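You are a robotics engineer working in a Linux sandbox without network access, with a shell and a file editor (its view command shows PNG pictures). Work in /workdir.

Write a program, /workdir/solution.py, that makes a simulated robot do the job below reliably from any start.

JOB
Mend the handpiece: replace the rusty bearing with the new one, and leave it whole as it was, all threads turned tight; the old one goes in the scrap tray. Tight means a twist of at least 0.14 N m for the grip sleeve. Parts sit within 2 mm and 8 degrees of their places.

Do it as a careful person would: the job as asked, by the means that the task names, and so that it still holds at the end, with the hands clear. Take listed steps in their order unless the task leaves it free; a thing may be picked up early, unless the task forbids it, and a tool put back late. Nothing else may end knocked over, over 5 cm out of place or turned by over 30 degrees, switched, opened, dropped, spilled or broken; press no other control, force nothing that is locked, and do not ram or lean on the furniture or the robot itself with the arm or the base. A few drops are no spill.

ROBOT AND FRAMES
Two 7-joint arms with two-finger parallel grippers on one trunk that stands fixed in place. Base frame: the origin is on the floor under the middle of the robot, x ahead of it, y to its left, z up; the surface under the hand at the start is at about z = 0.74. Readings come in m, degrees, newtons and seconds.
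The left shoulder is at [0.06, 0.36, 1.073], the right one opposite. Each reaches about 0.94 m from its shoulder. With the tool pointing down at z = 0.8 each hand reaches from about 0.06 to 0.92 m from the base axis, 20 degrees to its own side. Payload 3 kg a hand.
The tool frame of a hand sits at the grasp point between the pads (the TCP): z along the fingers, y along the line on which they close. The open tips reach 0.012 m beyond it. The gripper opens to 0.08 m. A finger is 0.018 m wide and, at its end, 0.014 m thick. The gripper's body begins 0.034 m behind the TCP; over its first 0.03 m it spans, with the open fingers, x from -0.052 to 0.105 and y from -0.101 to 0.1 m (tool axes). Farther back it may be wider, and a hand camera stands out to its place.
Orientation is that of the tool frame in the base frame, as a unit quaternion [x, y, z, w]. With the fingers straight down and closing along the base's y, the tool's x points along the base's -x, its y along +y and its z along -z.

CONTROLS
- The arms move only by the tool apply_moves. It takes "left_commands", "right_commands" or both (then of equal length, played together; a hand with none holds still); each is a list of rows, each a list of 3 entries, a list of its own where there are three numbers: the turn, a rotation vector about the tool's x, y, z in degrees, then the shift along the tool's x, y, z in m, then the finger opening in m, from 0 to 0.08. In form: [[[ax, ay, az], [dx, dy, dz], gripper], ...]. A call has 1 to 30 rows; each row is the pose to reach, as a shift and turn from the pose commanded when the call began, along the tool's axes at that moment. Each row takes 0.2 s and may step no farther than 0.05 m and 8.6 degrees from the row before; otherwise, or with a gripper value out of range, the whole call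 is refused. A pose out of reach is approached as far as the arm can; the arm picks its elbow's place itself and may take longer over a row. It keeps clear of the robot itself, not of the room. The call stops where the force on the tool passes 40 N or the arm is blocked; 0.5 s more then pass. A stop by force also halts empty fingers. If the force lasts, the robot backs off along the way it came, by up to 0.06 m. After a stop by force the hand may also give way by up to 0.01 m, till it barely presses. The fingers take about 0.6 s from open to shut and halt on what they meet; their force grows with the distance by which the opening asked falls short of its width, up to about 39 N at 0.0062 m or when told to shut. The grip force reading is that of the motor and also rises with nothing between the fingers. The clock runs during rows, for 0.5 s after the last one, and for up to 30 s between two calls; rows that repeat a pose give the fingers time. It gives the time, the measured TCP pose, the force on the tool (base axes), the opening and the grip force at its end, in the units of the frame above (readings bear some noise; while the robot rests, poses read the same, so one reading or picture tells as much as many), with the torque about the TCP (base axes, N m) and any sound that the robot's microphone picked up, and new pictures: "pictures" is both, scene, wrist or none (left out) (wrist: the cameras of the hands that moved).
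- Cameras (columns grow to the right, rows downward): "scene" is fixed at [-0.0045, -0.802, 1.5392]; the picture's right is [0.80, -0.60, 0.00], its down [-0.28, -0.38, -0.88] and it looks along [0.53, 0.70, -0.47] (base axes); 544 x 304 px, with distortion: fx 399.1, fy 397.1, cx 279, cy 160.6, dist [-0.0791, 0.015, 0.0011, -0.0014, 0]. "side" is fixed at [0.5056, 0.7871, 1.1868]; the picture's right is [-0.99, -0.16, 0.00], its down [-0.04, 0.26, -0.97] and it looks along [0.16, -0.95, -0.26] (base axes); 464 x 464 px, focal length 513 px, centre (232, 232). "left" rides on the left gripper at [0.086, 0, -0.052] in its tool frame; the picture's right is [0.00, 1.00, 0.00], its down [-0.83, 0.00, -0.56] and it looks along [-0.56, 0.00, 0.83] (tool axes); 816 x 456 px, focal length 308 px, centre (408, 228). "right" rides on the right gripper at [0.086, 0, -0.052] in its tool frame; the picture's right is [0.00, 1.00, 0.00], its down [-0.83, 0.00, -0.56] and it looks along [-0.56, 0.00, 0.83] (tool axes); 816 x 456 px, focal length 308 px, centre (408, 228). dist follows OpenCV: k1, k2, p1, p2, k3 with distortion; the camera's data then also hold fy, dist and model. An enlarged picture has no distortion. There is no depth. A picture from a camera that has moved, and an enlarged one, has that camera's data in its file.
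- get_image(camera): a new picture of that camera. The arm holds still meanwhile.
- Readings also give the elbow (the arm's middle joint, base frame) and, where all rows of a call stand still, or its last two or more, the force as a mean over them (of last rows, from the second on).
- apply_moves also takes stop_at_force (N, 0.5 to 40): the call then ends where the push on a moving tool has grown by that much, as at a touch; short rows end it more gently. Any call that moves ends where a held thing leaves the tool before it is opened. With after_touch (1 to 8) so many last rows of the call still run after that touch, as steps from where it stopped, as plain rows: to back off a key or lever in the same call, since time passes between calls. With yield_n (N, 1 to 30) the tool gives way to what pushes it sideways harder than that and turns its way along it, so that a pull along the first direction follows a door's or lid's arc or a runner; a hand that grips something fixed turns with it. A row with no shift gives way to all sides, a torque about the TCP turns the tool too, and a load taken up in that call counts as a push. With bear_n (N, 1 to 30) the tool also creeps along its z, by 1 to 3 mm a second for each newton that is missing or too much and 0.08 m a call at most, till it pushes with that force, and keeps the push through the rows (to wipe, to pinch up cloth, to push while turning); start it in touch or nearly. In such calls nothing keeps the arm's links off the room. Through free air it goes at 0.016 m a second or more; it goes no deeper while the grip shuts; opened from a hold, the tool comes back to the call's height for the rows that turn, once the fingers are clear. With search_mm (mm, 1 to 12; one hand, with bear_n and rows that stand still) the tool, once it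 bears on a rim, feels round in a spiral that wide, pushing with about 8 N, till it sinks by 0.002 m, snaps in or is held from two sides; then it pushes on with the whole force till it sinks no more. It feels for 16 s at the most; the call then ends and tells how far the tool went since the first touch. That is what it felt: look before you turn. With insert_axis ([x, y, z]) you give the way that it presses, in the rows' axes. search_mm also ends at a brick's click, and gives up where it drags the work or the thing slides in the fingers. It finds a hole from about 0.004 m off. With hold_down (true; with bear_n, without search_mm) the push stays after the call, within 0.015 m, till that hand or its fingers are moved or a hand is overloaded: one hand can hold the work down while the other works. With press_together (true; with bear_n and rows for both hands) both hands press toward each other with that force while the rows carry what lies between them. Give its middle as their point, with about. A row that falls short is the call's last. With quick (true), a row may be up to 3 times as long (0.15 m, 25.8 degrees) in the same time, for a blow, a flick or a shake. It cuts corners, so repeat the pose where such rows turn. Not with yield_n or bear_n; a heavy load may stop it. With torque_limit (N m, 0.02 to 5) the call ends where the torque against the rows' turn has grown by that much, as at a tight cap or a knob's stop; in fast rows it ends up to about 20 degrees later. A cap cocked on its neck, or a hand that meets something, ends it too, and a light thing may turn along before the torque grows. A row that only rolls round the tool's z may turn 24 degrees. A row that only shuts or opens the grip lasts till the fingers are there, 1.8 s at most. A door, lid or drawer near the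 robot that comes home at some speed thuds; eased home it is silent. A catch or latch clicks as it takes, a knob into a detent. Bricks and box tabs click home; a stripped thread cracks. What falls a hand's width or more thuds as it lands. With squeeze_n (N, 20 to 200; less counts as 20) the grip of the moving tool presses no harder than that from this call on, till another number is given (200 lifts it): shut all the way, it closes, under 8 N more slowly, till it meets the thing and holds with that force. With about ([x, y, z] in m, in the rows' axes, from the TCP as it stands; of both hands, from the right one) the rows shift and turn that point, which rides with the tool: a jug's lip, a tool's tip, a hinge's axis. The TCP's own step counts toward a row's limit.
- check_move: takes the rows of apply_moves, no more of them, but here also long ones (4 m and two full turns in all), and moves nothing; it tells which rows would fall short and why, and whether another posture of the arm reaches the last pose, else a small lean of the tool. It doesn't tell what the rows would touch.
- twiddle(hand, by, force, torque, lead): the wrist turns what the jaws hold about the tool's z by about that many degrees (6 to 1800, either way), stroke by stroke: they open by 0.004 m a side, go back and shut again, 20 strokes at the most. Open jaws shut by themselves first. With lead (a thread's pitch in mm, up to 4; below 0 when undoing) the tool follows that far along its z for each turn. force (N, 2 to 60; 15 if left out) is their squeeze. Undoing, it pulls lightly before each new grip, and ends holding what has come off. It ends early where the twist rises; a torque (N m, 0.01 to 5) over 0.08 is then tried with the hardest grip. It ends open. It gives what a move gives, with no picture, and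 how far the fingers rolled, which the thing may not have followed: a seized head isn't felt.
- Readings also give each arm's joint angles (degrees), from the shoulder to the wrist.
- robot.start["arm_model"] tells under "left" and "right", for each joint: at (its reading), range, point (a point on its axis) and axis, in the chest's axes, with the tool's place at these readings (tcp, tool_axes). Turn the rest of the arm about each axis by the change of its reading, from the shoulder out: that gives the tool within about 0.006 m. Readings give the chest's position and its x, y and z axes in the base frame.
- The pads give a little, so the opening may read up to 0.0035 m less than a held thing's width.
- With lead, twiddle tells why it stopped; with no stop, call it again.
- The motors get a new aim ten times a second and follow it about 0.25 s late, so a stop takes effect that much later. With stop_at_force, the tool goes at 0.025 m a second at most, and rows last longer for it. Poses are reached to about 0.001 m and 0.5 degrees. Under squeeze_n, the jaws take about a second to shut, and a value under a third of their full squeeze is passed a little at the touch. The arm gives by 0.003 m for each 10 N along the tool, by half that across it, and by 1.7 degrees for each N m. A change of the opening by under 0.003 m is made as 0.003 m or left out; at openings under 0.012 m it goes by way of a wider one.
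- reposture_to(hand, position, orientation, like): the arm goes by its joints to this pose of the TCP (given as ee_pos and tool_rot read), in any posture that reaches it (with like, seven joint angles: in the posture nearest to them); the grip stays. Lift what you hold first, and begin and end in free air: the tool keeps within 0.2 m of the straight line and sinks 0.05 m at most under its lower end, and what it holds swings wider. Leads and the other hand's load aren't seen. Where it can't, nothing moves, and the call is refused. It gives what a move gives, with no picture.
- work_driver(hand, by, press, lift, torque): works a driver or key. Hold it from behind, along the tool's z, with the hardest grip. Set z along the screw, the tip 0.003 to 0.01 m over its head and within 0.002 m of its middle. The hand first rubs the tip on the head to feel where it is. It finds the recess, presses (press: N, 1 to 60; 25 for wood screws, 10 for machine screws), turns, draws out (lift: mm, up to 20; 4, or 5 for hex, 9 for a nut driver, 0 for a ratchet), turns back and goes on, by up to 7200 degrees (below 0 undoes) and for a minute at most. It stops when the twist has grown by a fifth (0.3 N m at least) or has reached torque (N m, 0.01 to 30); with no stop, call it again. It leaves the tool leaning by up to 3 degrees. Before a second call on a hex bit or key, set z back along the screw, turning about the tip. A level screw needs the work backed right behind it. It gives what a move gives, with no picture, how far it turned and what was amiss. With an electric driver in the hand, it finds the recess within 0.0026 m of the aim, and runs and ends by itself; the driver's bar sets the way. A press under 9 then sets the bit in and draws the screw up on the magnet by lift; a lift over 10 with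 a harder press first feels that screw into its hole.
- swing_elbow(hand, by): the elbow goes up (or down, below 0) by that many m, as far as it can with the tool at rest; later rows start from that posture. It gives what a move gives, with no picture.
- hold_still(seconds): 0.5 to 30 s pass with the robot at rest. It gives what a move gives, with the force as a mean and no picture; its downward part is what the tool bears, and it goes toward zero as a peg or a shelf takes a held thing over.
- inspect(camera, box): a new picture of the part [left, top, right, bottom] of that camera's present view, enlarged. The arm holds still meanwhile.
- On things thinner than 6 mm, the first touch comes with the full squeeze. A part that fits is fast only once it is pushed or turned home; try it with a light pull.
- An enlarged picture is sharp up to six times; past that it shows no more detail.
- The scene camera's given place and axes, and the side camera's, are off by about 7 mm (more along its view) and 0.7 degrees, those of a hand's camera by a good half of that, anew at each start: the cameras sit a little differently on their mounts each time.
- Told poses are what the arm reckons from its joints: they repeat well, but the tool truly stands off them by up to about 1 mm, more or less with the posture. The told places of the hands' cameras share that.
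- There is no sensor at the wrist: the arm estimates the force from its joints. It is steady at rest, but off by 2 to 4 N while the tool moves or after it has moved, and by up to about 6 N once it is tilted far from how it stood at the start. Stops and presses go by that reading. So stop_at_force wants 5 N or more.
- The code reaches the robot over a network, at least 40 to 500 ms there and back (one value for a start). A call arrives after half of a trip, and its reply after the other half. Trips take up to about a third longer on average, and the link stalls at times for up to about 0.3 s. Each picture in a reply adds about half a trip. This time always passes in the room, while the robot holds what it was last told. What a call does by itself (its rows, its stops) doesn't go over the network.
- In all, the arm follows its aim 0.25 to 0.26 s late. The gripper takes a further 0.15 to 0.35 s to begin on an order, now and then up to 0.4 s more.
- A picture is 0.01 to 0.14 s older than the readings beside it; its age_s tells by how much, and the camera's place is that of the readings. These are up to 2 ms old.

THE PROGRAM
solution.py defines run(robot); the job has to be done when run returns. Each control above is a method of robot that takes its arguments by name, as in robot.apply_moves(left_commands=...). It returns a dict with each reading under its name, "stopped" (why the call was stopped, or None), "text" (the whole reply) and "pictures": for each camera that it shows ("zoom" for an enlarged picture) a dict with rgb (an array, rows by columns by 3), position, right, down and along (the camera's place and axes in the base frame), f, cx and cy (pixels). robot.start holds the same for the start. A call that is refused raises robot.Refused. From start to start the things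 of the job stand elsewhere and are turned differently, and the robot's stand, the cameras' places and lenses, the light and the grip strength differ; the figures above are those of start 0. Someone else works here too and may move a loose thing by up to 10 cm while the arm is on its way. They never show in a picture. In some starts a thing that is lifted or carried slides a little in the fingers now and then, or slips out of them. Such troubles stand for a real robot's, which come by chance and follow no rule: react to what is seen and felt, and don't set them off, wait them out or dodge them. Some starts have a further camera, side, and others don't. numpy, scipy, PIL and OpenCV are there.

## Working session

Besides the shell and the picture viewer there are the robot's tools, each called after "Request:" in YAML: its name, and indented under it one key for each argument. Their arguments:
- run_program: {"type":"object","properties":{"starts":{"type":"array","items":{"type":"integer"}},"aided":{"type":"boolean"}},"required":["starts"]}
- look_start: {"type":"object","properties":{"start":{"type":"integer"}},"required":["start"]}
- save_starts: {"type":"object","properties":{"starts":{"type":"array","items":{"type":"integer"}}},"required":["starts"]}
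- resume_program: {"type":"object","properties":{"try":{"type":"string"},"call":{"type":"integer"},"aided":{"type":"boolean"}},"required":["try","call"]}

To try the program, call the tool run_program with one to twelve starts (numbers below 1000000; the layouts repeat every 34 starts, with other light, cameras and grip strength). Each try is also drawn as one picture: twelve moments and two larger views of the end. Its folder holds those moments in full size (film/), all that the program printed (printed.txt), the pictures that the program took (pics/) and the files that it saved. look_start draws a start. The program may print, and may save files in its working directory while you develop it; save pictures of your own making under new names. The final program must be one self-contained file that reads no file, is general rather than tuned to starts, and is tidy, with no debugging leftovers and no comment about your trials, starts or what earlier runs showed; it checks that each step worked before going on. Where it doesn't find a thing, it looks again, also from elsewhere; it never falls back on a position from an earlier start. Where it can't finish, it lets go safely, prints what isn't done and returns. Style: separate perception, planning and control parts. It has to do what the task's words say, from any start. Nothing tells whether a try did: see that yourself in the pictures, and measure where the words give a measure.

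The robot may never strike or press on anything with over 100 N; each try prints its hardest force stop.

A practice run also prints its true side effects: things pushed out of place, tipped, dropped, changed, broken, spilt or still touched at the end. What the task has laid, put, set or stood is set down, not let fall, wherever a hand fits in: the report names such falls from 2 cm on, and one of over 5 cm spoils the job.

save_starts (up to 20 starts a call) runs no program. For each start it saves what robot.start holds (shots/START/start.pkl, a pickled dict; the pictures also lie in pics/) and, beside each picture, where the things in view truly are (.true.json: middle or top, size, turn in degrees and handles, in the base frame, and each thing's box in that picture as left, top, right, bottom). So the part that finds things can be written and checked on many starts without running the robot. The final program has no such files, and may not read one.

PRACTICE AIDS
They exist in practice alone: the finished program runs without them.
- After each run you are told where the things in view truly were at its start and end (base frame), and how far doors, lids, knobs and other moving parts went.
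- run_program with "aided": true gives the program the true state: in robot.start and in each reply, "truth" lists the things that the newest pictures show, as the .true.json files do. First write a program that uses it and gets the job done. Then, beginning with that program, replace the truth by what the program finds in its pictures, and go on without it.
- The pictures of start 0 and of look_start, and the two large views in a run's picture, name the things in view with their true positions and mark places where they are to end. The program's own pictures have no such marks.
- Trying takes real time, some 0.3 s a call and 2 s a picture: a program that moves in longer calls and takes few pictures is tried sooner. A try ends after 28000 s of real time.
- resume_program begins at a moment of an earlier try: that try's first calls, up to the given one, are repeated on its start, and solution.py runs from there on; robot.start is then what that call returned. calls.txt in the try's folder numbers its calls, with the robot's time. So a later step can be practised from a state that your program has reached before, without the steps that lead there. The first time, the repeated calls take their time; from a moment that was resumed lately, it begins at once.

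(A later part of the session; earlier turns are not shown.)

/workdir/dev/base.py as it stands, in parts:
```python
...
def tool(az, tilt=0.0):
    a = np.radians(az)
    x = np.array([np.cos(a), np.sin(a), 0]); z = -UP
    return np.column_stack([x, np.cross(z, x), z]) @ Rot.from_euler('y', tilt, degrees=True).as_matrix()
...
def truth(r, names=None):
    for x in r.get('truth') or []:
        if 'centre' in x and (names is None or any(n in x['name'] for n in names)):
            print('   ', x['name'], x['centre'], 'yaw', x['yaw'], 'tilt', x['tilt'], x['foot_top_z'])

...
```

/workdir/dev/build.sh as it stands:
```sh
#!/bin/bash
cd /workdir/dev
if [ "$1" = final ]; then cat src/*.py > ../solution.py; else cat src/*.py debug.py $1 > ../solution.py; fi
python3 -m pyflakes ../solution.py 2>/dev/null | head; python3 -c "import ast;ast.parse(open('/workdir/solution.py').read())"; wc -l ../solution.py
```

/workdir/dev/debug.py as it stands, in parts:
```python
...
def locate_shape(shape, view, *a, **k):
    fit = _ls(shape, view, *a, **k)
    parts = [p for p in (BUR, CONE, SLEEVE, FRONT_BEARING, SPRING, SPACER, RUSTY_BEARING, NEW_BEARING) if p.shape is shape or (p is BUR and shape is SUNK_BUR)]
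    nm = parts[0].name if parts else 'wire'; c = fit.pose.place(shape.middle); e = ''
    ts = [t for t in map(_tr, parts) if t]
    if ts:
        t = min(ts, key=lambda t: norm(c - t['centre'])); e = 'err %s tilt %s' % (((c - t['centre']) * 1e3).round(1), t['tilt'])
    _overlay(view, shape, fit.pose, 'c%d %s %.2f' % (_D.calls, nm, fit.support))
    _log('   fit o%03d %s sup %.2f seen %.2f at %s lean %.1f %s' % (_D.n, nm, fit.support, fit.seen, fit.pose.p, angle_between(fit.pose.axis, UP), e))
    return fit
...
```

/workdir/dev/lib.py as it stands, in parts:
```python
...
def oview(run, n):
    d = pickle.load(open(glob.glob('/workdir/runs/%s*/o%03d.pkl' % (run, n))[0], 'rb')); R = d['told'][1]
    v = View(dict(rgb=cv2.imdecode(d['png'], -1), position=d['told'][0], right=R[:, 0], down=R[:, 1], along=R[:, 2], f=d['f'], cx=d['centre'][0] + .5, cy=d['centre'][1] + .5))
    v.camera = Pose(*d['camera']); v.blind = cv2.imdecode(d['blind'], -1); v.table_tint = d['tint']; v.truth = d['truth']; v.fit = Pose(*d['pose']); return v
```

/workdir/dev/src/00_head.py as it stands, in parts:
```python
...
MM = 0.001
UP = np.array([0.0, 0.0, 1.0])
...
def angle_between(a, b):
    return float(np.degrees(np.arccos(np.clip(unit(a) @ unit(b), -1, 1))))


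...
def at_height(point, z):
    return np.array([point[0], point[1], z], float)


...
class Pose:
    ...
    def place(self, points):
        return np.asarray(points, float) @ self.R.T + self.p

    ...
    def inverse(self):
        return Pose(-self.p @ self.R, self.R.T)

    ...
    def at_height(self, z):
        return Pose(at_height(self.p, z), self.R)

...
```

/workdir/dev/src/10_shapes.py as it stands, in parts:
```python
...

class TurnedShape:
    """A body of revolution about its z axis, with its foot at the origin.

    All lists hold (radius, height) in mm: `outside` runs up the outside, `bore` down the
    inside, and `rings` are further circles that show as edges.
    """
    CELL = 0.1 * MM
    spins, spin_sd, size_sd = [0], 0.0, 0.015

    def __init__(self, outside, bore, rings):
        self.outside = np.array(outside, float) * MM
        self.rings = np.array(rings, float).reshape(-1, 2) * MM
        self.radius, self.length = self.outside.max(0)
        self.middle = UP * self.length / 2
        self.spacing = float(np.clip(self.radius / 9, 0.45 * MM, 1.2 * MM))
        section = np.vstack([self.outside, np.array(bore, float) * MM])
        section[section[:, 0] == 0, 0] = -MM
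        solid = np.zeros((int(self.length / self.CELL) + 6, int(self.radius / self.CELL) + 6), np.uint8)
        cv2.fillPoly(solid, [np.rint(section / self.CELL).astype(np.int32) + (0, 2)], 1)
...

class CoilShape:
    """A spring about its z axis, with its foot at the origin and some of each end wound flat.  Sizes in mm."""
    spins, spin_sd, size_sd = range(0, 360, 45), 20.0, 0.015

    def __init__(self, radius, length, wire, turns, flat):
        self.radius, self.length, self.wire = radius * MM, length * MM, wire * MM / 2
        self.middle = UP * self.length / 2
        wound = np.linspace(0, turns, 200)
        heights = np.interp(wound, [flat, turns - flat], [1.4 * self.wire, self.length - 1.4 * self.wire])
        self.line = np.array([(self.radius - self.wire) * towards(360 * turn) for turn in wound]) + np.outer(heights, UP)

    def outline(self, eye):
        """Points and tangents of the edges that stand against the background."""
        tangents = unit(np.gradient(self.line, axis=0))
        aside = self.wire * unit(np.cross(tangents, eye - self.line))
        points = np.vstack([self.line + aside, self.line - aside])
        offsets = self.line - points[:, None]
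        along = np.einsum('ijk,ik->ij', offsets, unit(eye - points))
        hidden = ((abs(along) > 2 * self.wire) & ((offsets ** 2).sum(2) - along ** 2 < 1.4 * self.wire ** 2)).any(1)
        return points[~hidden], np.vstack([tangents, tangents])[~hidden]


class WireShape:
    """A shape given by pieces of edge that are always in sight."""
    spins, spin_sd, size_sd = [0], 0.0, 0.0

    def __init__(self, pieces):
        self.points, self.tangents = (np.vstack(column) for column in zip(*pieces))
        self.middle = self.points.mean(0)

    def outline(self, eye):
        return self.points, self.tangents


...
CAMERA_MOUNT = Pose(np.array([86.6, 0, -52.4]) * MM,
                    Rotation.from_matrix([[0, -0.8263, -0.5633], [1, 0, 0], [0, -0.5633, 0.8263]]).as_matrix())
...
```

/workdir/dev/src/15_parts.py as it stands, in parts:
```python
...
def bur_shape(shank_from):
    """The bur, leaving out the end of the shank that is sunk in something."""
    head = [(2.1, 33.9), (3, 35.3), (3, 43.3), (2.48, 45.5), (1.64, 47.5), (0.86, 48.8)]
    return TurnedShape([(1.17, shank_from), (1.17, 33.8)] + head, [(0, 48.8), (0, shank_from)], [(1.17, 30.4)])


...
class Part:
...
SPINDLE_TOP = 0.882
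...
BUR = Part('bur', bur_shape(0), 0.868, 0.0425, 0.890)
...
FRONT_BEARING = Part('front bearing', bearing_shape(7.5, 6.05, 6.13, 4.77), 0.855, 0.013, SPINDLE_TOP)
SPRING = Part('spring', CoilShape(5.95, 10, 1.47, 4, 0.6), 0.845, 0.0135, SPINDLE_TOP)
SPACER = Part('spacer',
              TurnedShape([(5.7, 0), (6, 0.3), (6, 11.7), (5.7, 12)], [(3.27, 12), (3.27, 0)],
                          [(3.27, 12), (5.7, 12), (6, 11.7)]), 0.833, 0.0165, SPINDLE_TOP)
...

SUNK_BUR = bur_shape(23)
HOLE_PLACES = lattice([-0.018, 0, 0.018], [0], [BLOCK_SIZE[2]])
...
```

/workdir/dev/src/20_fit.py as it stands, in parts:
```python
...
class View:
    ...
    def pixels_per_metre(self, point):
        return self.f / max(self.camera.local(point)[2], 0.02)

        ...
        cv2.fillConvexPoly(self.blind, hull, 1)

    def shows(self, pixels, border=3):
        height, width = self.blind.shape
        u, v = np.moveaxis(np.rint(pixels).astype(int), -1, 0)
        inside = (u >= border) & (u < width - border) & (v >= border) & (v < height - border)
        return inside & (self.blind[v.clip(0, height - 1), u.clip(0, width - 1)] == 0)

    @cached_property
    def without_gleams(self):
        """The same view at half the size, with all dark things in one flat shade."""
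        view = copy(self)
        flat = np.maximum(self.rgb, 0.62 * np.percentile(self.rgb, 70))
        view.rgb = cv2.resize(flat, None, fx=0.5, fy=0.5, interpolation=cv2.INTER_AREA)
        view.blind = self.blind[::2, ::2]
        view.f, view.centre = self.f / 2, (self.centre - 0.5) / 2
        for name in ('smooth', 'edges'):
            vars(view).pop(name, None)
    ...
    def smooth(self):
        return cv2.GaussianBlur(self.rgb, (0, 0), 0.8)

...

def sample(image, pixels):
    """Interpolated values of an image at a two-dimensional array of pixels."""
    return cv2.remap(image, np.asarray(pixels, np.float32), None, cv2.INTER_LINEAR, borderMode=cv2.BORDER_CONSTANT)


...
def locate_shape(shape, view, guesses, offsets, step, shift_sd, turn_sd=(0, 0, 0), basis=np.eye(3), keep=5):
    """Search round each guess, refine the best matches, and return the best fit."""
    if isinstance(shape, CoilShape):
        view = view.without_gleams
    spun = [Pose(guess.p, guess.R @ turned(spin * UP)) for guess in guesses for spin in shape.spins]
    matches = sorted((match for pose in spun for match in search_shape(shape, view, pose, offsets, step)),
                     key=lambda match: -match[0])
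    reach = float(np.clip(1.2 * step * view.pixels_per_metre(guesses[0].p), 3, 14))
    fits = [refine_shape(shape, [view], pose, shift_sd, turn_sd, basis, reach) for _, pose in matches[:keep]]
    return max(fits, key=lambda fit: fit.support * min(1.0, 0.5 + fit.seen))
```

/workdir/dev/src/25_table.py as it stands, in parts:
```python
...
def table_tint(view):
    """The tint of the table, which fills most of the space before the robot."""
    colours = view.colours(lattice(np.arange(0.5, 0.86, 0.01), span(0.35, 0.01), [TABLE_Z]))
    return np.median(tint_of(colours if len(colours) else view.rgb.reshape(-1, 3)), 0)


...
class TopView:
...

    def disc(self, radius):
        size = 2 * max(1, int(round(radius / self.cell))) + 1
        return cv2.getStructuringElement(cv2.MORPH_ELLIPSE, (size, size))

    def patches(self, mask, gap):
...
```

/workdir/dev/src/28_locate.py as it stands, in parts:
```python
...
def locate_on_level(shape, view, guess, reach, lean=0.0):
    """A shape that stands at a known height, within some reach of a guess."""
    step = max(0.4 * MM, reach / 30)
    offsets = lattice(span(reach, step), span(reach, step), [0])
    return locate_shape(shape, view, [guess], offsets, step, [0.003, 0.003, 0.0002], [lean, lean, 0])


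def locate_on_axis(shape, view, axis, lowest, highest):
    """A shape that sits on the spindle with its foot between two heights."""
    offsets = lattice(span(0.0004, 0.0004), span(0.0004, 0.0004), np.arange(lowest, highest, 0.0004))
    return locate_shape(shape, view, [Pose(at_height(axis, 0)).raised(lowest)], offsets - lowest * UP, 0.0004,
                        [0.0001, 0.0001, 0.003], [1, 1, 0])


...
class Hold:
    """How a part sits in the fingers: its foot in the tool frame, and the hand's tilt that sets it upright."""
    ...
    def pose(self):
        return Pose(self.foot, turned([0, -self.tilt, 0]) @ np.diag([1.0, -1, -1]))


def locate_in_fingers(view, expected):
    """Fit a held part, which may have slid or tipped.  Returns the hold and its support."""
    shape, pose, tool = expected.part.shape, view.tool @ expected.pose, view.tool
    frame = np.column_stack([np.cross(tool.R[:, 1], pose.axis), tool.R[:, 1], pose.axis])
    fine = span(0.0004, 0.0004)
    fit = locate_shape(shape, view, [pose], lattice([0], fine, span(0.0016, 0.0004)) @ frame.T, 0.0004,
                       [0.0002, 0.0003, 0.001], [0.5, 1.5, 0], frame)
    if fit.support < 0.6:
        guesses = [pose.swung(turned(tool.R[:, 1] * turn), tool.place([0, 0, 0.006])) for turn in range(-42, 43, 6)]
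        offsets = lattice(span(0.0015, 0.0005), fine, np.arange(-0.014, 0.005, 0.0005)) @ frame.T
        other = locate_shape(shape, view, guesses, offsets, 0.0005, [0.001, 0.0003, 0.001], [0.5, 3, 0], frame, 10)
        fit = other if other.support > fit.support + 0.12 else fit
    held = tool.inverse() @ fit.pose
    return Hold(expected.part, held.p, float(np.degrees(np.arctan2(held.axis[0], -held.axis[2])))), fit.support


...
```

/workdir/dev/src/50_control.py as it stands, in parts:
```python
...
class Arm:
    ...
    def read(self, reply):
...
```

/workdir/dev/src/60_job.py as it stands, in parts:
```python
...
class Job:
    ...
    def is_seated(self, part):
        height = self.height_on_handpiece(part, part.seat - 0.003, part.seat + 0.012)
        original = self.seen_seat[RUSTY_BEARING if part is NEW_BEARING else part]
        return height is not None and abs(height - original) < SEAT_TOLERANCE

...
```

View /workdir/v/a.jpg

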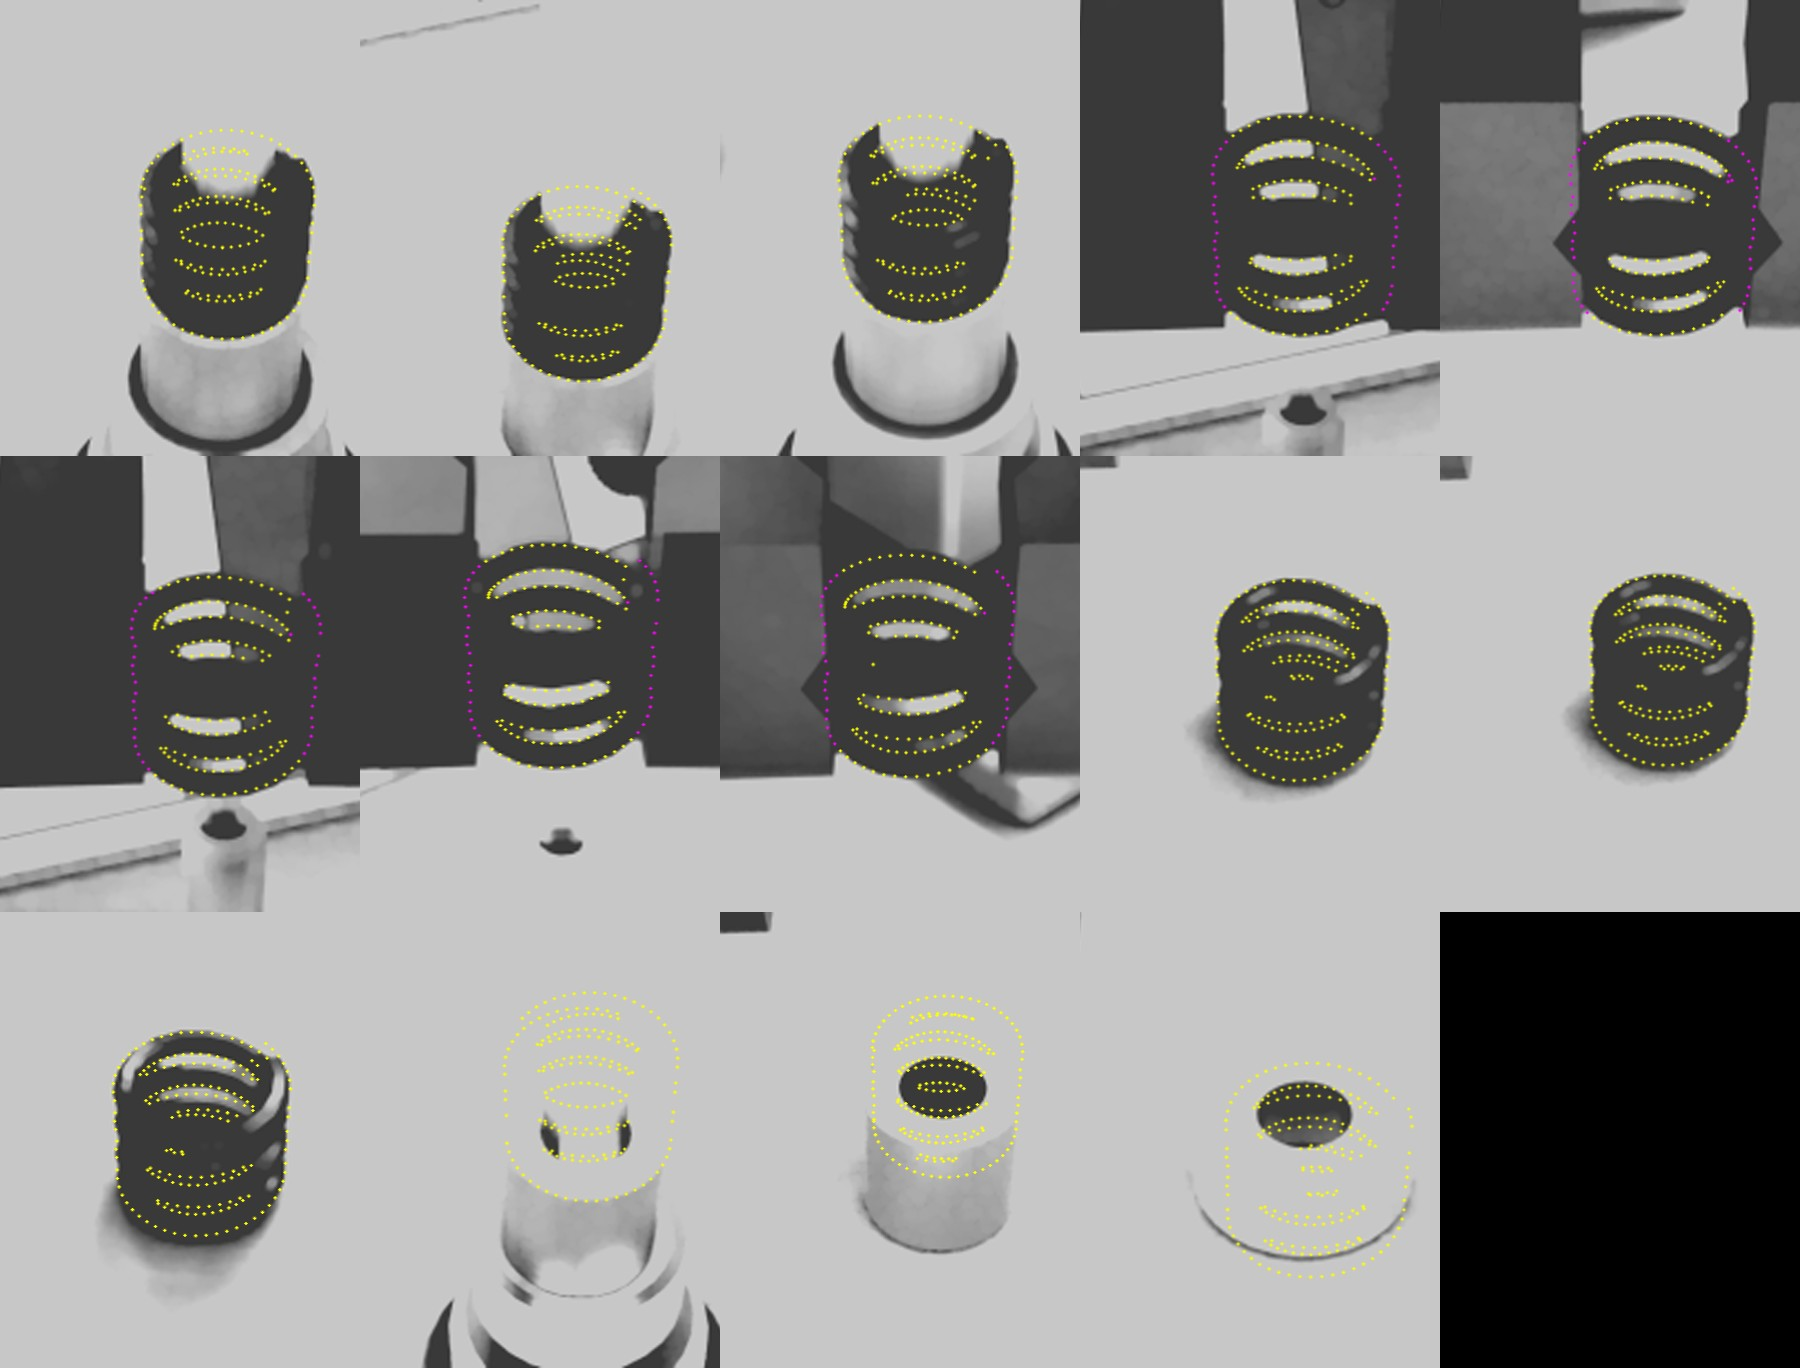

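```bash
cd /workdir/dev; python3 - <<'E'
p='src/20_fit.py'; s=open(p).read()
old=s[s.index("    @cached_property\n    def without_gleams"):s.index("    @cached_property\n    def smooth")]
new='''    def silhouettes(self, point):
        """A coarser view that only tells black things from the rest, with the gleams on them wiped out."""
        per_mm = self.pixels_per_metre(point) * MM
        scale = min(1.0, 5 / per_mm)
        matt = cv2.morphologyEx(self.smooth.max(2), cv2.MORPH_OPEN, disc(0.3 * per_mm))
        shade = np.interp(matt / np.exp(self.table_tint[2]), [0.35, 0.7], [0, 30]).astype(np.float32)
        view = copy(self)
        view.rgb = cv2.resize(np.dstack([shade] * 3), None, fx=scale, fy=scale, interpolation=cv2.INTER_AREA)
        view.blind = cv2.resize(self.blind, None, fx=scale, fy=scale, interpolation=cv2.INTER_NEAREST)
        view.f, view.centre = self.f * scale, (self.centre + 0.5) * scale - 0.5
        for name in ('smooth', 'edges'):
            vars(view).pop(name, None)
        return view

'''
s=s.replace(old,new)
s=s.replace('''def sample(image, pixels):''','''def disc(radius):
    size = 2 * max(1, int(round(radius))) + 1
    return cv2.getStructuringElement(cv2.MORPH_ELLIPSE, (size, size))


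def sample(image, pixels):''')
s=s.replace('''    if isinstance(shape, CoilShape):
        view = view.without_gleams
''','''    if shape.black:
        view = view.silhouettes(guesses[0].p)
''')
s=s.replace("for _, pose in matches[:keep]]","for _, pose in matches[:max(keep, len(shape.spins))]]")
open(p,'w').write(s)

p='src/25_table.py'; s=open(p).read()
s=s.replace('''    def disc(self, radius):
        size = 2 * max(1, int(round(radius / self.cell))) + 1
        return cv2.getStructuringElement(cv2.MORPH_ELLIPSE, (size, size))
''','''    def disc(self, radius):
        return disc(radius / self.cell)
''')
open(p,'w').write(s)

p='src/10_shapes.py'; s=open(p).read()
s=s.replace('''class TurnedShape:
''','''class Shape:
    """Something whose edges can be looked for in a picture."""
    spins = [0]         # turns about its z axis that look different
    spin_sd = 0.0
    size_sd = 0.015
    black = False


class TurnedShape(Shape):
''')
s=s.replace('''    spins, spin_sd, size_sd = [0], 0.0, 0.015

    def __init__(self, outside, bore, rings):
''','''
    def __init__(self, outside, bore, rings, black=False):
        self.black = black
''')
s=s.replace("class CoilShape:","class CoilShape(Shape):").replace("    spins, spin_sd, size_sd = range(0, 360, 45), 20.0, 0.015","    spins, spin_sd, black = range(0, 360, 30), 20.0, True")
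s=s.replace("class WireShape:","class WireShape(Shape):").replace("    spins, spin_sd, size_sd = [0], 0.0, 0.0","    size_sd = 0.0")
open(p,'w').write(s)

p='src/15_parts.py'; s=open(p).read()
s=s.replace("SPRING = Part('spring', CoilShape(5.95, 10, 1.47, 4, 0.6), 0.845, 0.0135, SPINDLE_TOP)",
"""SPRING = Part('spring',
              TurnedShape([(5.2, 0.2), (5.75, 0.45), (5.95, 1), (5.95, 9), (5.75, 9.55), (5.2, 9.8)],
                          [(0, 9.8), (0, 0.2)], [], black=True), 0.845, 0.0135, SPINDLE_TOP)""")
s=s.replace("SUNK_BUR = bur_shape(23)","HELD_SPRING = CoilShape(5.95, 10, 1.47, 4, 0.6)      # light only shows between its coils when it is held up\nSUNK_BUR = bur_shape(23)")
open(p,'w').write(s)

p='src/28_locate.py'; s=open(p).read()
s=s.replace("    shape, pose, tool = expected.part.shape, view.tool @ expected.pose, view.tool\n","    shape = HELD_SPRING if expected.part is SPRING else expected.part.shape\n    pose, tool = view.tool @ expected.pose, view.tool\n")
open(p,'w').write(s)
p='debug.py'; s=open(p).read()
s=s.replace("or (p is BUR and shape is SUNK_BUR)]","or (p is BUR and shape is SUNK_BUR) or (p is SPRING and shape is HELD_SPRING)]")
open(p,'w').write(s)
E
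cat > t2.py <<'E'
from lib import *
import sys,time
ENV=SPRING.shape; P=SPRING
ims=[]
for run,n,kind in [('028_start0',24,'a'),('028_start0',47,'a'),('028_start16',24,'a'),('028_start0',25,'h'),('028_start0',27,'h'),('028_start0',45,'h'),('028_start16',25,'h'),('028_start16',27,'h'),('028_start0',28,'t'),('028_start0',44,'t'),('028_start16',29,'t'),('028_start0',43,'na'),('028_start0',41,'nt'),('028_start0',23,'nt')]:
    v=oview(run,n); v.tool=v.told@CAMERA_MOUNT.inverse(); t=[x for k,x in v.truth.items() if k.startswith('prel')]
    c=np.array(t[0]['centre']) if kind[0]!='n' else v.fit.p+ENV.middle; t0=time.time()
    if kind[-1]=='a': f=locate_on_axis(ENV,v,np.array([.69,.07,0]),.842,.857); pose,sup=f.pose,f.support
    elif kind=='h': h,sup=locate_in_fingers(v,Hold(P,np.array([0,0,.0135]),0)); pose=v.tool@h.pose
    else: f=locate_on_level(ENV,v,Pose(at_height(c,.74)),.006); pose,sup=f.pose,f.support
    print(run,n,kind,round(sup,2),(pose.place(ENV.middle)-c)*1e3, round(angle_between(pose.axis,UP),1),round(time.time()-t0,1))
E
python3 t2.py
```

```text
028_start0 24 a 0.75 [ 0.409 -0.387 -1.303] 0.0 0.1
028_start0 47 a 0.63 [ 0.409 -0.386 -0.69 ] 0.2 0.1
028_start16 24 a 0.7 [ 0.39  -0.028 -0.707] 0.1 0.0
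028_start0 25 h 0.84 [ 0.427 -0.357 -0.116] 0.4 0.3
028_start0 27 h 0.83 [ 0.61   0.024 -0.816] 0.2 0.3
028_start0 45 h 0.83 [ 0.444 -0.146 -1.237] 0.3 0.3
028_start16 25 h 0.85 [ 0.436 -0.109 -0.539] 0.4 0.3
028_start16 27 h 0.74 [ 0.624 -0.232  0.255] 0.0 0.3
028_start0 28 t 0.72 [ 0.736  0.897 -0.105] 0.0 0.1
028_start0 44 t 0.7 [ 0.577  1.077 -0.104] 0.0 0.1
028_start16 29 t 0.77 [ 1.427  0.285 -0.099] 0.0 0.1
028_start0 43 na 0.15 [ 0.375 -0.512 10.432] 0.0 0.0
028_start0 41 nt 0.49 [0.063 0.246 0.001] 0.0 0.1
028_start0 23 nt 0.25 [-2.331  0.886  0.009] 0.0 0.1
```

```bash
cd /workdir; sed -i 's/        return height is not None and abs(height - original) < SEAT_TOLERANCE/        return height is not None and abs(height - original) < SEAT_TOLERANCE * (2 if part is SPRING else 1)/' dev/src/60_job.py; dev/build.sh
```

```text
1578 ../solution.py
```

Request:
run_program:
  starts: [0,16,1,22]
  aided: true

```text
start 0: the program ran to its end; ended at 998 s after 473 calls; force stops 0; side effects: none; picture: runs/029_start0/film.png
truly, at the start (base frame, m): bearing middle [0.598, -0.032, 0.743], turned -76.0 degrees; grip sleeve middle [0.69, 0.07, 0.842], turned -90.0 degrees; nose cone middle [0.69, 0.07, 0.877], turned -90.0 degrees; grinding bur middle [0.69, 0.07, 0.892], turned -90.0 degrees; scrap tray top [0.715, -0.128, 0.744], turned 78.0 degrees; scrap tray middle [0.715, -0.128, 0.751], turned 78.0 degrees
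truly, at the end (base frame, m): bearing middle [0.69, 0.07, 0.829], turned -86.0 degrees; grip sleeve middle [0.69, 0.07, 0.842], turned -93.0 degrees; nose cone middle [0.69, 0.07, 0.877], turned -91.0 degrees; grinding bur middle [0.69, 0.07, 0.892], turned -99.0 degrees; rusty bearing middle [0.704, -0.124, 0.747], turned 102.0 degrees; scrap tray top [0.715, -0.128, 0.744], turned 78.0 degrees
   fit o054 grip sleeve sup 0.69 seen 1.00 at [0.614  0.1474 0.74  ] lean 0.0 err [-0.   0.4  0. ] tilt 0
 761.9 c352     grip grip sleeve p [0.6143 0.1475 0.7755] lag 0.0 w 0.0240 q7 -4 tilt 0
 763.1 c353  > put_on grip sleeve
 766.4 c355       fit o055 grip sleeve sup 0.66 seen 0.85 at [0.6901 0.0698 0.8875] lean 0.5 err [ 0.4 -0.2 -0.5] tilt 1
 766.4 c355     check_hold  foot [ 0.3 -0.1 35.8] tilt -0.6
 800.9 c386     feel_down  True to 0.8638 p [0.6903 0.07   0.8637] lag -0.2 w 0.0240
 806.5 c391     feel_down  False to 0.8508 p [0.69   0.0696 0.8537] lag 4.8 w 0.0240
 879.9 c392     ! ['fingers rolled: 1069.0', 'stopped: the twist at the wrist rose to the torque asked for']
 888.2 c396       fit o056 grip sleeve sup 0.70 seen 1.00 at [0.6897 0.0702 0.8152] lean 0.2 err [-0.3  0.2  0.2] tilt 0
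 888.2 c396     is_seated grip sleeve True
 888.2 c396 > refit nose cone
 888.2 c396  > pick_up nose cone
 896.0 c399      fit o057 nose cone sup 0.97 seen 1.00 at [0.7657 0.1478 0.74  ] lean 0.0 err [0.7 0.8 0.5] tilt 0
 903.2 c404     grip nose cone p [0.7652 0.1477 0.7542] lag 0.1 w 0.0216 q7 -113 tilt 0
 904.5 c405  > put_on nose cone
 910.4 c407       fit o058 nose cone sup 0.95 seen 0.68 at [0.6901 0.0697 0.8879] lean 0.2 err [ 0.1 -0.3  0.4] tilt 0
 910.4 c407     check_hold  foot [-0.   0.  13.9] tilt 0.1
 929.1 c423     feel_down  True to 0.8829 p [0.69   0.0696 0.8817] lag -0.1 w 0.0216
 938.0 c431      ! ['heard: snap']
 938.0 c431     feel_down  True to 0.8719 p [0.6897 0.07   0.877 ] lag 11.2 w 0.0216
 942.1 c435       fit o059 nose cone sup 0.92 seen 1.00 at [0.6901 0.0699 0.8627] lean 0.3 err [ 0.1 -0.2 -0.8] tilt 0
 942.1 c435     is_seated nose cone True
 942.1 c435 > refit bur
 942.1 c435  > fetch_bur 
 948.4 c438      fit o060 bur sup 0.65 seen 1.00 at [0.7697 0.2701 0.745 ] lean 1.7 err [-0.7  0.5  0.4] tilt 4
 951.9 c440     grip bur p [0.7707 0.2705 0.7877] lag 0.0 w 0.0050 q7 -3 tilt 0
 953.8 c441  > put_on bur
 957.7 c443       fit o061 bur sup 0.79 seen 0.73 at [0.6912 0.0689 0.895 ] lean 0.5 err [ 0.1  0.2 -0.6] tilt 4
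 957.7 c443     check_hold  foot [-0.  -0.4 42.9] tilt 0.0
 977.7 c460     feel_down  True to 0.9199 p [0.6899 0.0701 0.9191] lag 0.2 w 0.0050
 986.7 c468      ! ['heard: snap']
 986.7 c468     feel_down  True to 0.9059 p [0.6897 0.0697 0.9105] lag 7.6 w 0.0050
 990.8 c472       fit o062 bur sup 0.72 seen 1.00 at [0.6903 0.07   0.8675] lean 0.6 err [ 0.1 -0.2 -0.1] tilt 0
 990.8 c472     is_seated bur True
 997.5 c473 END

start 16: the program ran to its end; ended at 225 s after 84 calls; force stops 0; side effects: hp grip is still touched; picture: runs/029_start16/film.png
truly, at the start (base frame, m): bearing middle [0.802, 0.06, 0.743], turned 31.0 degrees; grip sleeve middle [0.69, 0.07, 0.842], turned -90.0 degrees; nose cone middle [0.69, 0.07, 0.877], turned -90.0 degrees; grinding bur middle [0.69, 0.07, 0.892], turned -90.0 degrees; scrap tray top [0.727, -0.107, 0.744], turned -97.0 degrees; scrap tray middle [0.727, -0.107, 0.751], turned -97.0 degrees
truly, at the end (base frame, m): bearing middle [0.802, 0.06, 0.743], turned 31.0 degrees; brass spacer middle [0.69, 0.07, 0.839], turned -90.0 degrees; preload spring middle [0.69, 0.07, 0.85], turned -90.0 degrees; red bearing middle [0.69, 0.07, 0.858], turned -90.0 degrees; grip sleeve middle [0.586, 0.07, 0.79], turned 159.0 degrees; nose cone middle [0.676, 0.176, 0.753], turned -107.0 degrees; grinding bur middle [0.771, 0.271, 0.769], turned -73.0 degrees; rusty bearing middle [0.69, 0.07, 0.829], turned -90.0 degrees; scrap tray top [0.727, -0.107, 0.744], turned -97.0 degrees; scrap tray middle [0.727, -0.107, 0.751], turned -97.0 degrees; bur block middle [0.77, 0.27, 0.75], turned -90.0 degrees; leaflet middle [0.961, 0.062, 0.873], turned -83.0 degrees
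7 c25     grip bur p [0.6906 0.0694 0.9105] lag 0.0 w 0.0049 q7 2 tilt 0
  45.5 c26     ! ['heard: pop']
  46.5 c28       fit o008 bur sup 0.77 seen 0.73 at [0.6913 0.0704 0.8987] lean 0.2 err [ 1.3 -0.7 -0.9] tilt 0
  46.5 c28     check_hold  foot [ 0.1 -0.1 43.6] tilt -0.1
  46.5 c28  > stow_bur 
  46.5 c28   > find_again 
  51.4 c32       fit o009 bur sup 0.78 seen 0.72 at [0.7717 0.2687 0.7799] lean 0.2 err [ 0.8 -0.2 -0.7] tilt 0
  51.4 c32     check_hold  foot [ 0.1 -0.2 43.7] tilt -0.1
  51.4 c33      fit o010 wire sup 0.72 seen 1.00 at [0.7705 0.27   0.74  ] lean 0.0 
  62.8 c43     feel_down  True to 0.7997 p [0.7705 0.2705 0.7998] lag -0.8 w 0.0049
  66.9 c47     feel_down  True to 0.7887 p [0.7705 0.2705 0.7889] lag 0.3 w 0.0049
  70.9 c51      fit o011 bur sup 0.66 seen 1.00 at [0.7703 0.2709 0.745 ] lean 1.5 err [-0.1 -0.1  0.4] tilt 3
  70.9 c51 > remove nose cone
  76.7 c54     fit o012 nose cone sup 0.91 seen 1.00 at [0.6904 0.0701 0.8627] lean 0.2 err [ 0.5  0.1 -0.8] tilt 0
  76.7 c54  > take_off nose cone
  81.0 c57     grip nose cone p [0.6902 0.0696 0.8766] lag -0.3 w 0.0218 q7 7 tilt 0
  83.9 c58     ! ['heard: pop']
  84.9 c60       fit o013 nose cone sup 0.80 seen 0.68 at [0.6903 0.0702 0.8915] lean 0.4 err [0.4 0.2 0. ] tilt 0
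  84.9 c60     check_hold  foot [ 0.  -0.  13.9] tilt -0.2
  84.9 c60  > set_down 
  88.6 c62       fit o014 nose cone sup 0.92 seen 0.68 at [0.6765 0.1754 0.7797] lean 0.3 err [ 0.5  0.3 -0.8] tilt 0
  88.6 c62     check_hold  foot [ 0.1 -0.  13.9] tilt -0.2
  94.3 c67     feel_down  False to 0.7524 p [0.6767 0.1751 0.7535] lag 2.4 w 0.0217
  98.6 c71      fit o015 nose cone sup 0.90 seen 1.00 at [0.6767 0.1757 0.74  ] lean 0.0 err [ 0.7 -0.3  0.5] tilt 0
  98.6 c71 > remove grip sleeve
 103.9 c74     fit o016 grip sleeve sup 0.65 seen 1.00 at [0.6901 0.0699 0.8152] lean 0.1 err [0.  0.  0.2] tilt 0
 103.9 c74  > take_off grip sleeve
 108.3 c77     grip grip sleeve p [0.6907 0.0694 0.8503] lag -0.2 w 0.0242 q7 7 tilt 0
 179.8 c78     ! ['fingers rolled: -841.0']
 210.7 c79     ! ['fingers rolled: -360.0', 'stopped: it has come off its thread and is still held']
 215.5 c82       fit o017 grip sleeve sup 0.71 seen 0.73 at [0.6905 0.0699 0.8915] lean 0.4 err [ 0.6 -0.  -0.5] tilt 1
 215.5 c82     check_hold  foot [-0.1  0.  35.8] tilt 0.2
 215.5 c82  > set_down 
 224.9 c84    TROUBLE in check_hold : the grip sleeve is no longer in the fingers
not done: the grip sleeve is no longer in the fingers
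 224.9 c84 END

start 1: the program ran to its end; ended at 562 s after 249 calls; force stops 0; side effects: none; picture: runs/029_start1/film.png
truly, at the start (base frame, m): bearing middle [0.572, -0.107, 0.743], turned 26.0 degrees; grip sleeve middle [0.66, -0.07, 0.842], turned 90.0 degrees; nose cone middle [0.66, -0.07, 0.877], turned 90.0 degrees; grinding bur middle [0.66, -0.07, 0.892], turned 90.0 degrees; scrap tray top [0.667, 0.11, 0.744], turned -142.0 degrees; scrap tray middle [0.667, 0.11, 0.751], turned -142.0 degrees; bur block middle [0.58, -0.27, 0.75], turned 90.0 degrees
truly, at the end (base frame, m): bearing middle [0.66, -0.07, 0.831], turned -37.0 degrees; brass spacer middle [0.583, -0.175, 0.746], turned 99.0 degrees; preload spring middle [0.538, -0.04, 0.745], turned -81.0 degrees; red bearing middle [0.582, 0.006, 0.743], turned 65.0 degrees; grip sleeve middle [0.733, -0.144, 0.767], turned -40.0 degrees; nose cone middle [0.643, -0.174, 0.753], turned -3.0 degrees; grinding bur middle [0.579, -0.269, 0.769], turned 70.0 degrees; rusty bearing middle [0.666, 0.11, 0.747], turned 170.0 degrees; scrap tray top [0.667, 0.11, 0.744], turned -142.0 degrees; scrap tray middle [0.667, 0.11, 0.751], turned -142.0 degrees; bur block middle [0.58, -0.27, 0.75], turned 90.0 degrees; leaflet middle [0.382, -0.055, 0.873], turned 91.0 degrees
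een 0.70 at [ 0.6608 -0.0694  0.8914] lean 0.3 err [ 1.8  0.6 -1.1] tilt 0
 407.0 c176     check_hold  foot [ 0.  -0.  13.7] tilt -0.2
 407.0 c176  > scrap 
 407.0 c176   > find_again 
 416.2 c180       fit o036 rusty bearing sup 0.88 seen 0.70 at [0.6667 0.1099 0.7936] lean 0.2 err [ 0.7  1.  -0.9] tilt 0
 416.2 c180     check_hold  foot [ 0.  -0.  13.7] tilt -0.2
 422.3 c185      fit o037 rusty bearing sup 0.87 seen 1.00 at [0.6667 0.1093 0.744 ] lean 0.0 err [ 0.7 -0.7  0.5] tilt 0
 422.3 c185 > refit new bearing
 422.3 c185  > pick_up new bearing
 429.3 c188      fit o038 rusty bearing sup 0.89 seen 1.00 at [ 0.5729 -0.1076  0.74  ] lean 0.0 err [ 0.9 -0.6  0.5] tilt 0
 432.1 c190     grip new bearing p [ 0.5727 -0.1076  0.7537] lag -0.3 w 0.0148 q7 -14 tilt -8
 433.3 c191  > set_down 
 441.4 c193       fit o039 rusty bearing sup 0.91 seen 0.71 at [ 0.5377 -0.1437  0.78  ] lean 0.1 err [0.7 0.3 0.5] tilt 0
 441.4 c193     check_hold  foot [ 2.   0.  13.9] tilt -8.2
 446.8 c198     feel_down  False to 0.7525 p [ 0.5383 -0.1452  0.7537] lag 2.2 w 0.0148
 450.4 c202      fit o040 rusty bearing sup 0.88 seen 1.00 at [ 0.5389 -0.1446  0.74  ] lean 0.0 err [ 1.9 -0.6  0.5] tilt 0
 450.4 c202  > pick_up new bearing
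 454.5 c204      fit o041 rusty bearing sup 0.18 seen 1.00 at [ 0.5423 -0.1504  0.74  ] lean 0.0 err [24.3 70.6  0.5] tilt 0
 454.5 c204   > search new bearing
 462.5 c208       fit o042 rusty bearing sup 0.84 seen 1.00 at [ 0.5143 -0.235   0.74  ] lean 0.0 err [0.3 0.  0.5] tilt 0
 470.5 c211      fit o043 rusty bearing sup 0.91 seen 1.00 at [ 0.5149 -0.235   0.74  ] lean 0.0 err [ 0.9 -0.   0.5] tilt 0
 473.3 c213     grip new bearing p [ 0.5146 -0.2353  0.7537] lag -0.3 w 0.0154 q7 -165 tilt -8
 474.5 c214  > put_on new bearing
 482.1 c217       fit o044 rusty bearing sup 0.92 seen 0.75 at [ 0.6607 -0.0699  0.8875] lean 0.1 err [0.7 0.1 0. ] tilt 0
 482.1 c217     check_hold  foot [ 2.  -0.  13.9] tilt -8.2
 503.2 c223     wring  p [ 0.6607 -0.0704  0.8888] lag 1.7 w 0.0148
 534.2 c228     wring  p [ 0.6609 -0.07    0.8535] lag 5.0 w 0.0148
 537.0 c230   > press_bearing_home 
 555.0 c245      feel_down  False to 0.8449 p [ 0.6615 -0.0697  0.8491] lag 17.0 w 0.0103
 561.6 c249       fit o045 rusty bearing sup 0.53 seen 1.00 at [ 0.661  -0.0698  0.8271] lean 0.6 err [ 1.   0.2 -0.4] tilt 4
 561.6 c249     is_seated new bearing False
 561.6 c249   TROUBLE in put_on : the new bearing is not home
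not done: the new bearing is not home
 561.6 c249 END

start 22: the program ran to its end; ended at 378 s after 161 calls; force stops 1, the hardest at 40 N; side effects: none; picture: runs/029_start22/film.png
truly, at the start (base frame, m): bearing middle [0.833, 0.068, 0.743], turned -171.0 degrees; grip sleeve middle [0.79, 0.17, 0.842], turned -90.0 degrees; nose cone middle [0.79, 0.17, 0.877], turned -90.0 degrees; grinding bur middle [0.79, 0.17, 0.892], turned -90.0 degrees; scrap tray top [0.753, -0.056, 0.744], turned -88.0 degrees
truly, at the end (base frame, m): bearing middle [0.833, 0.068, 0.743], turned -171.0 degrees; brass spacer middle [0.704, 0.092, 0.746], turned -22.0 degrees; red bearing middle [0.779, 0.063, 0.743], turned -27.0 degrees; grip sleeve middle [0.689, 0.182, 0.767], turned -88.0 degrees; nose cone middle [0.764, 0.273, 0.753], turned -108.0 degrees; grinding bur middle [0.869, 0.368, 0.769], turned 164.0 degrees; rusty bearing middle [0.79, 0.17, 0.829], turned -90.0 degrees; scrap tray top [0.753, -0.056, 0.744], turned -88.0 degrees; bur block middle [0.871, 0.37, 0.75], turned -90.0 degrees; scrap tray middle [0.753, -0.056, 0.751], turned -88.0 degrees; leaflet middle [1.036, 0.05, 0.873], turned -80.0 degrees
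 [0.7791 0.0621 0.74  ] lean 0.0 err [ 0.1 -0.9  0. ] tilt 0
 305.2 c119 > remove spring
 311.5 c122     fit o024 spring sup 0.74 seen 1.00 at [0.79   0.1693 0.8453] lean 0.0 err [-0.  -0.7  0.2] tilt 0
 311.5 c122  > take_off spring
 315.0 c124     grip spring p [0.7905 0.1697 0.8583] lag -0.4 w 0.0109 q7 0 tilt 0
 319.6 c127       fit o025 spring sup 0.79 seen 0.82 at [0.7907 0.1695 0.8921] lean 0.1 err [ 0.7 -0.5  0.1] tilt 0
 319.6 c127     check_hold  foot [-0.  -0.1 13.4] tilt 0.0
 319.6 c127  > set_down 
 324.6 c129       fit o026 spring sup 0.85 seen 0.78 at [0.8235 0.2719 0.7795] lean 1.0 err [ 0.6 -1.1  0.5] tilt 0
 324.6 c129     check_hold  foot [ 0.1 -0.1 13.1] tilt -0.6
 331.2 c134     feel_down  False to 0.7516 p [0.8244 0.2718 0.7534] lag 2.8 w 0.0105
 335.4 c138      fit o027 spring sup 0.79 seen 1.00 at [0.8234 0.272  0.74  ] lean 0.0 err [ 0.4 -1.  -0.1] tilt 0
 335.4 c138 > remove spacer
 341.7 c141     fit o028 spacer sup 0.73 seen 1.00 at [0.79   0.1693 0.8341] lean 0.2 err [-0.  -0.7  1.1] tilt 0
 341.7 c141  > take_off spacer
 345.2 c143     grip spacer p [0.7902 0.1692 0.8489] lag -0.8 w 0.0109 q7 1 tilt 0
 349.9 c146       fit o029 spacer sup 0.89 seen 0.59 at [0.7907 0.1691 0.8924] lean 0.1 err [ 0.7 -0.9  0.4] tilt 0
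 349.9 c146     check_hold  foot [-0.   0.1 15.6] tilt 0.2
 349.9 c146  > set_down 
 354.6 c148       fit o030 spacer sup 0.90 seen 0.59 at [0.7041 0.0926 0.7794] lean 0.2 err [ 0.1 -0.4  0.4] tilt 0
 354.6 c148     check_hold  foot [ 0.   0.  15.5] tilt 0.2
 361.0 c153     feel_down  False to 0.7540 p [0.7045 0.0917 0.756 ] lag 2.9 w 0.0105
 365.2 c157      fit o031 spacer sup 0.89 seen 1.00 at [0.7043 0.0919 0.74  ] lean 0.0 err [ 0.3 -0.1  0. ] tilt 0
 365.2 c157 > remove rusty bearing
 372.3 c160     fit o032 rusty bearing sup 0.76 seen 1.00 at [0.79   0.1694 0.827 ] lean 0.5 err [ 0.  -0.6  1.5] tilt 0
 372.3 c160  > take_off rusty bearing
 378.4 c161      ! ['stopped in row 23 (left hand): the force on the tool passed its limit at 40 N (the readings are from after the stop); the commanded pose is now the me']
 378.4 c161    TROUBLE in grip : the left hand was stopped: stopped in row 23 (left hand): the force on the tool passed its limit at 40 N (the readings are from after the stop); the commanded p
not done: the left hand was stopped: stopped in row 23 (left hand): the force on the tool passed its limit at 40 N (the readings are from after the stop); the commanded pose is now the measured one
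 378.4 c161 END
```

```bash
cd /workdir; tail -5 runs/029_start22/calls.txt | cut -c1-300; ls runs/029_start22 runs/029_start22/film | head -70 | tr '\n' ' '; grep -n "rusty" runs/029_start1/printed.txt | head -20; grep -n "wring\|press" runs/029_start1/printed.txt runs/029_start0/printed.txt
```

```text
157 365.4 s inspect
158 367.8 s apply_moves
159 372.3 s apply_moves
160 372.5 s inspect
161 378.4 s apply_moves
runs/029_start22: calls.txt film film.png o001.jpg o001.pkl o002.jpg o002.pkl o003.jpg o003.pkl o004.jpg o004.pkl o005.jpg o005.pkl o006.jpg o006.pkl o007.jpg o007.pkl o008.jpg o008.pkl o009.jpg o009.pkl o010.jpg o010.pkl o011.jpg o011.pkl o012.jpg o012.pkl o013.jpg o013.pkl o014.jpg o014.pkl o015.jpg o015.pkl o016.jpg o016.pkl o017.jpg o017.pkl o018.jpg o018.pkl o019.jpg o019.pkl o020.jpg o020.pkl o021.jpg o021.pkl o022.jpg o022.pkl o023.jpg o023.pkl o024.jpg o024.pkl o025.jpg o025.pkl o026.jpg o026.pkl o027.jpg o027.pkl o028.jpg o028.pkl o029.jpg o029.pkl o030.jpg o030.pkl o031.jpg o031.pkl o032.jpg o032.pkl pics printed.txt 8:  30.6 c17     fit o006 rusty bearing sup 0.83 seen 1.00 at [ 0.5724 -0.1076  0.74  ] lean 0.0 err [ 0.4 -0.6  0.5] tilt 0
84: 334.3 c154 > remove rusty bearing
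85: 339.9 c157     fit o033 rusty bearing sup 0.74 seen 1.00 at [ 0.661  -0.0702  0.8251] lean 0.4 err [ 1.  -0.2 -0.4] tilt 0
86: 339.9 c157  > take_off rusty bearing
87: 345.1 c159     grip rusty bearing p [ 0.6601 -0.0708  0.8383] lag -0.5 w 0.0152 q7 3 tilt 30
89: 366.9 c166      fit o034 rusty bearing sup 0.79 seen 1.00 at [ 0.6602 -0.0706  0.8455] lean 0.5 err [ 0.2 -0.6 -0. ] tilt 1
90: 370.4 c168     grip rusty bearing p [ 0.661  -0.0704  0.8586] lag -0.4 w 0.0148 q7 8 tilt 0
92: 407.0 c176       fit o035 rusty bearing sup 0.91 seen 0.70 at [ 0.6608 -0.0694  0.8914] lean 0.3 err [ 1.8  0.6 -1.1] tilt 0
96: 416.2 c180       fit o036 rusty bearing sup 0.88 seen 0.70 at [0.6667 0.1099 0.7936] lean 0.2 err [ 0.7  1.  -0.9] tilt 0
98: 422.3 c185      fit o037 rusty bearing sup 0.87 seen 1.00 at [0.6667 0.1093 0.744 ] lean 0.0 err [ 0.7 -0.7  0.5] tilt 0
101: 429.3 c188      fit o038 rusty bearing sup 0.89 seen 1.00 at [ 0.5729 -0.1076  0.74  ] lean 0.0 err [ 0.9 -0.6  0.5] tilt 0
104: 441.4 c193       fit o039 rusty bearing sup 0.91 seen 0.71 at [ 0.5377 -0.1437  0.78  ] lean 0.1 err [0.7 0.3 0.5] tilt 0
107: 450.4 c202      fit o040 rusty bearing sup 0.88 seen 1.00 at [ 0.5389 -0.1446  0.74  ] lean 0.0 err [ 1.9 -0.6  0.5] tilt 0
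109: 454.5 c204      fit o041 rusty bearing sup 0.18 seen 1.00 at [ 0.5423 -0.1504  0.74  ] lean 0.0 err [24.3 70.6  0.5] tilt 0
111: 462.5 c208       fit o042 rusty bearing sup 0.84 seen 1.00 at [ 0.5143 -0.235   0.74  ] lean 0.0 err [0.3 0.  0.5] tilt 0
112: 470.5 c211      fit o043 rusty bearing sup 0.91 seen 1.00 at [ 0.5149 -0.235   0.74  ] lean 0.0 err [ 0.9 -0.   0.5] tilt 0
115: 482.1 c217       fit o044 rusty bearing sup 0.92 seen 0.75 at [ 0.6607 -0.0699  0.8875] lean 0.1 err [0.7 0.1 0. ] tilt 0
121: 561.6 c249       fit o045 rusty bearing sup 0.53 seen 1.00 at [ 0.661  -0.0698  0.8271] lean 0.6 err [ 1.   0.2 -0.4] tilt 4
runs/029_start1/printed.txt:53: 255.7 c100     wring  p [ 0.66   -0.0701  0.8973] lag -0.7 w 0.0129
runs/029_start1/printed.txt:88: 361.3 c162     wring  p [ 0.6598 -0.071   0.8577] lag -3.1 w 0.0150
runs/029_start1/printed.txt:91: 406.2 c174     wring  p [ 0.6608 -0.0703  0.8983] lag -0.2 w 0.0148
runs/029_start1/printed.txt:117: 503.2 c223     wring  p [ 0.6607 -0.0704  0.8888] lag 1.7 w 0.0148
runs/029_start1/printed.txt:118: 534.2 c228     wring  p [ 0.6609 -0.07    0.8535] lag 5.0 w 0.0148
runs/029_start1/printed.txt:119: 537.0 c230   > press_bearing_home 
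runs/029_start0/printed.txt:53: 276.6 c98     wring  p [0.6904 0.0696 0.8979] lag -0.1 w 0.0129
runs/029_start0/printed.txt:87: 384.7 c161     wring  p [0.6893 0.0695 0.8582] lag -2.6 w 0.0149
runs/029_start0/printed.txt:90: 431.0 c173     wring  p [0.69   0.0694 0.8986] lag 0.1 w 0.0148
runs/029_start0/printed.txt:105: 490.2 c199     wring  p [0.6903 0.0696 0.8878] lag 2.0 w 0.0148
runs/029_start0/printed.txt:106: 521.9 c204     wring  p [0.6902 0.0695 0.8525] lag 4.0 w 0.0148
runs/029_start0/printed.txt:107: 524.9 c206   > press_bearing_home 
runs/029_start0/printed.txt:154: 721.5 c338     wring  p [0.6901 0.0697 0.8876] lag 1.0 w 0.0129
runs/029_start0/printed.txt:155: 748.4 c342     wring  p [0.6904 0.0696 0.8677] lag 6.1 w 0.0129
```

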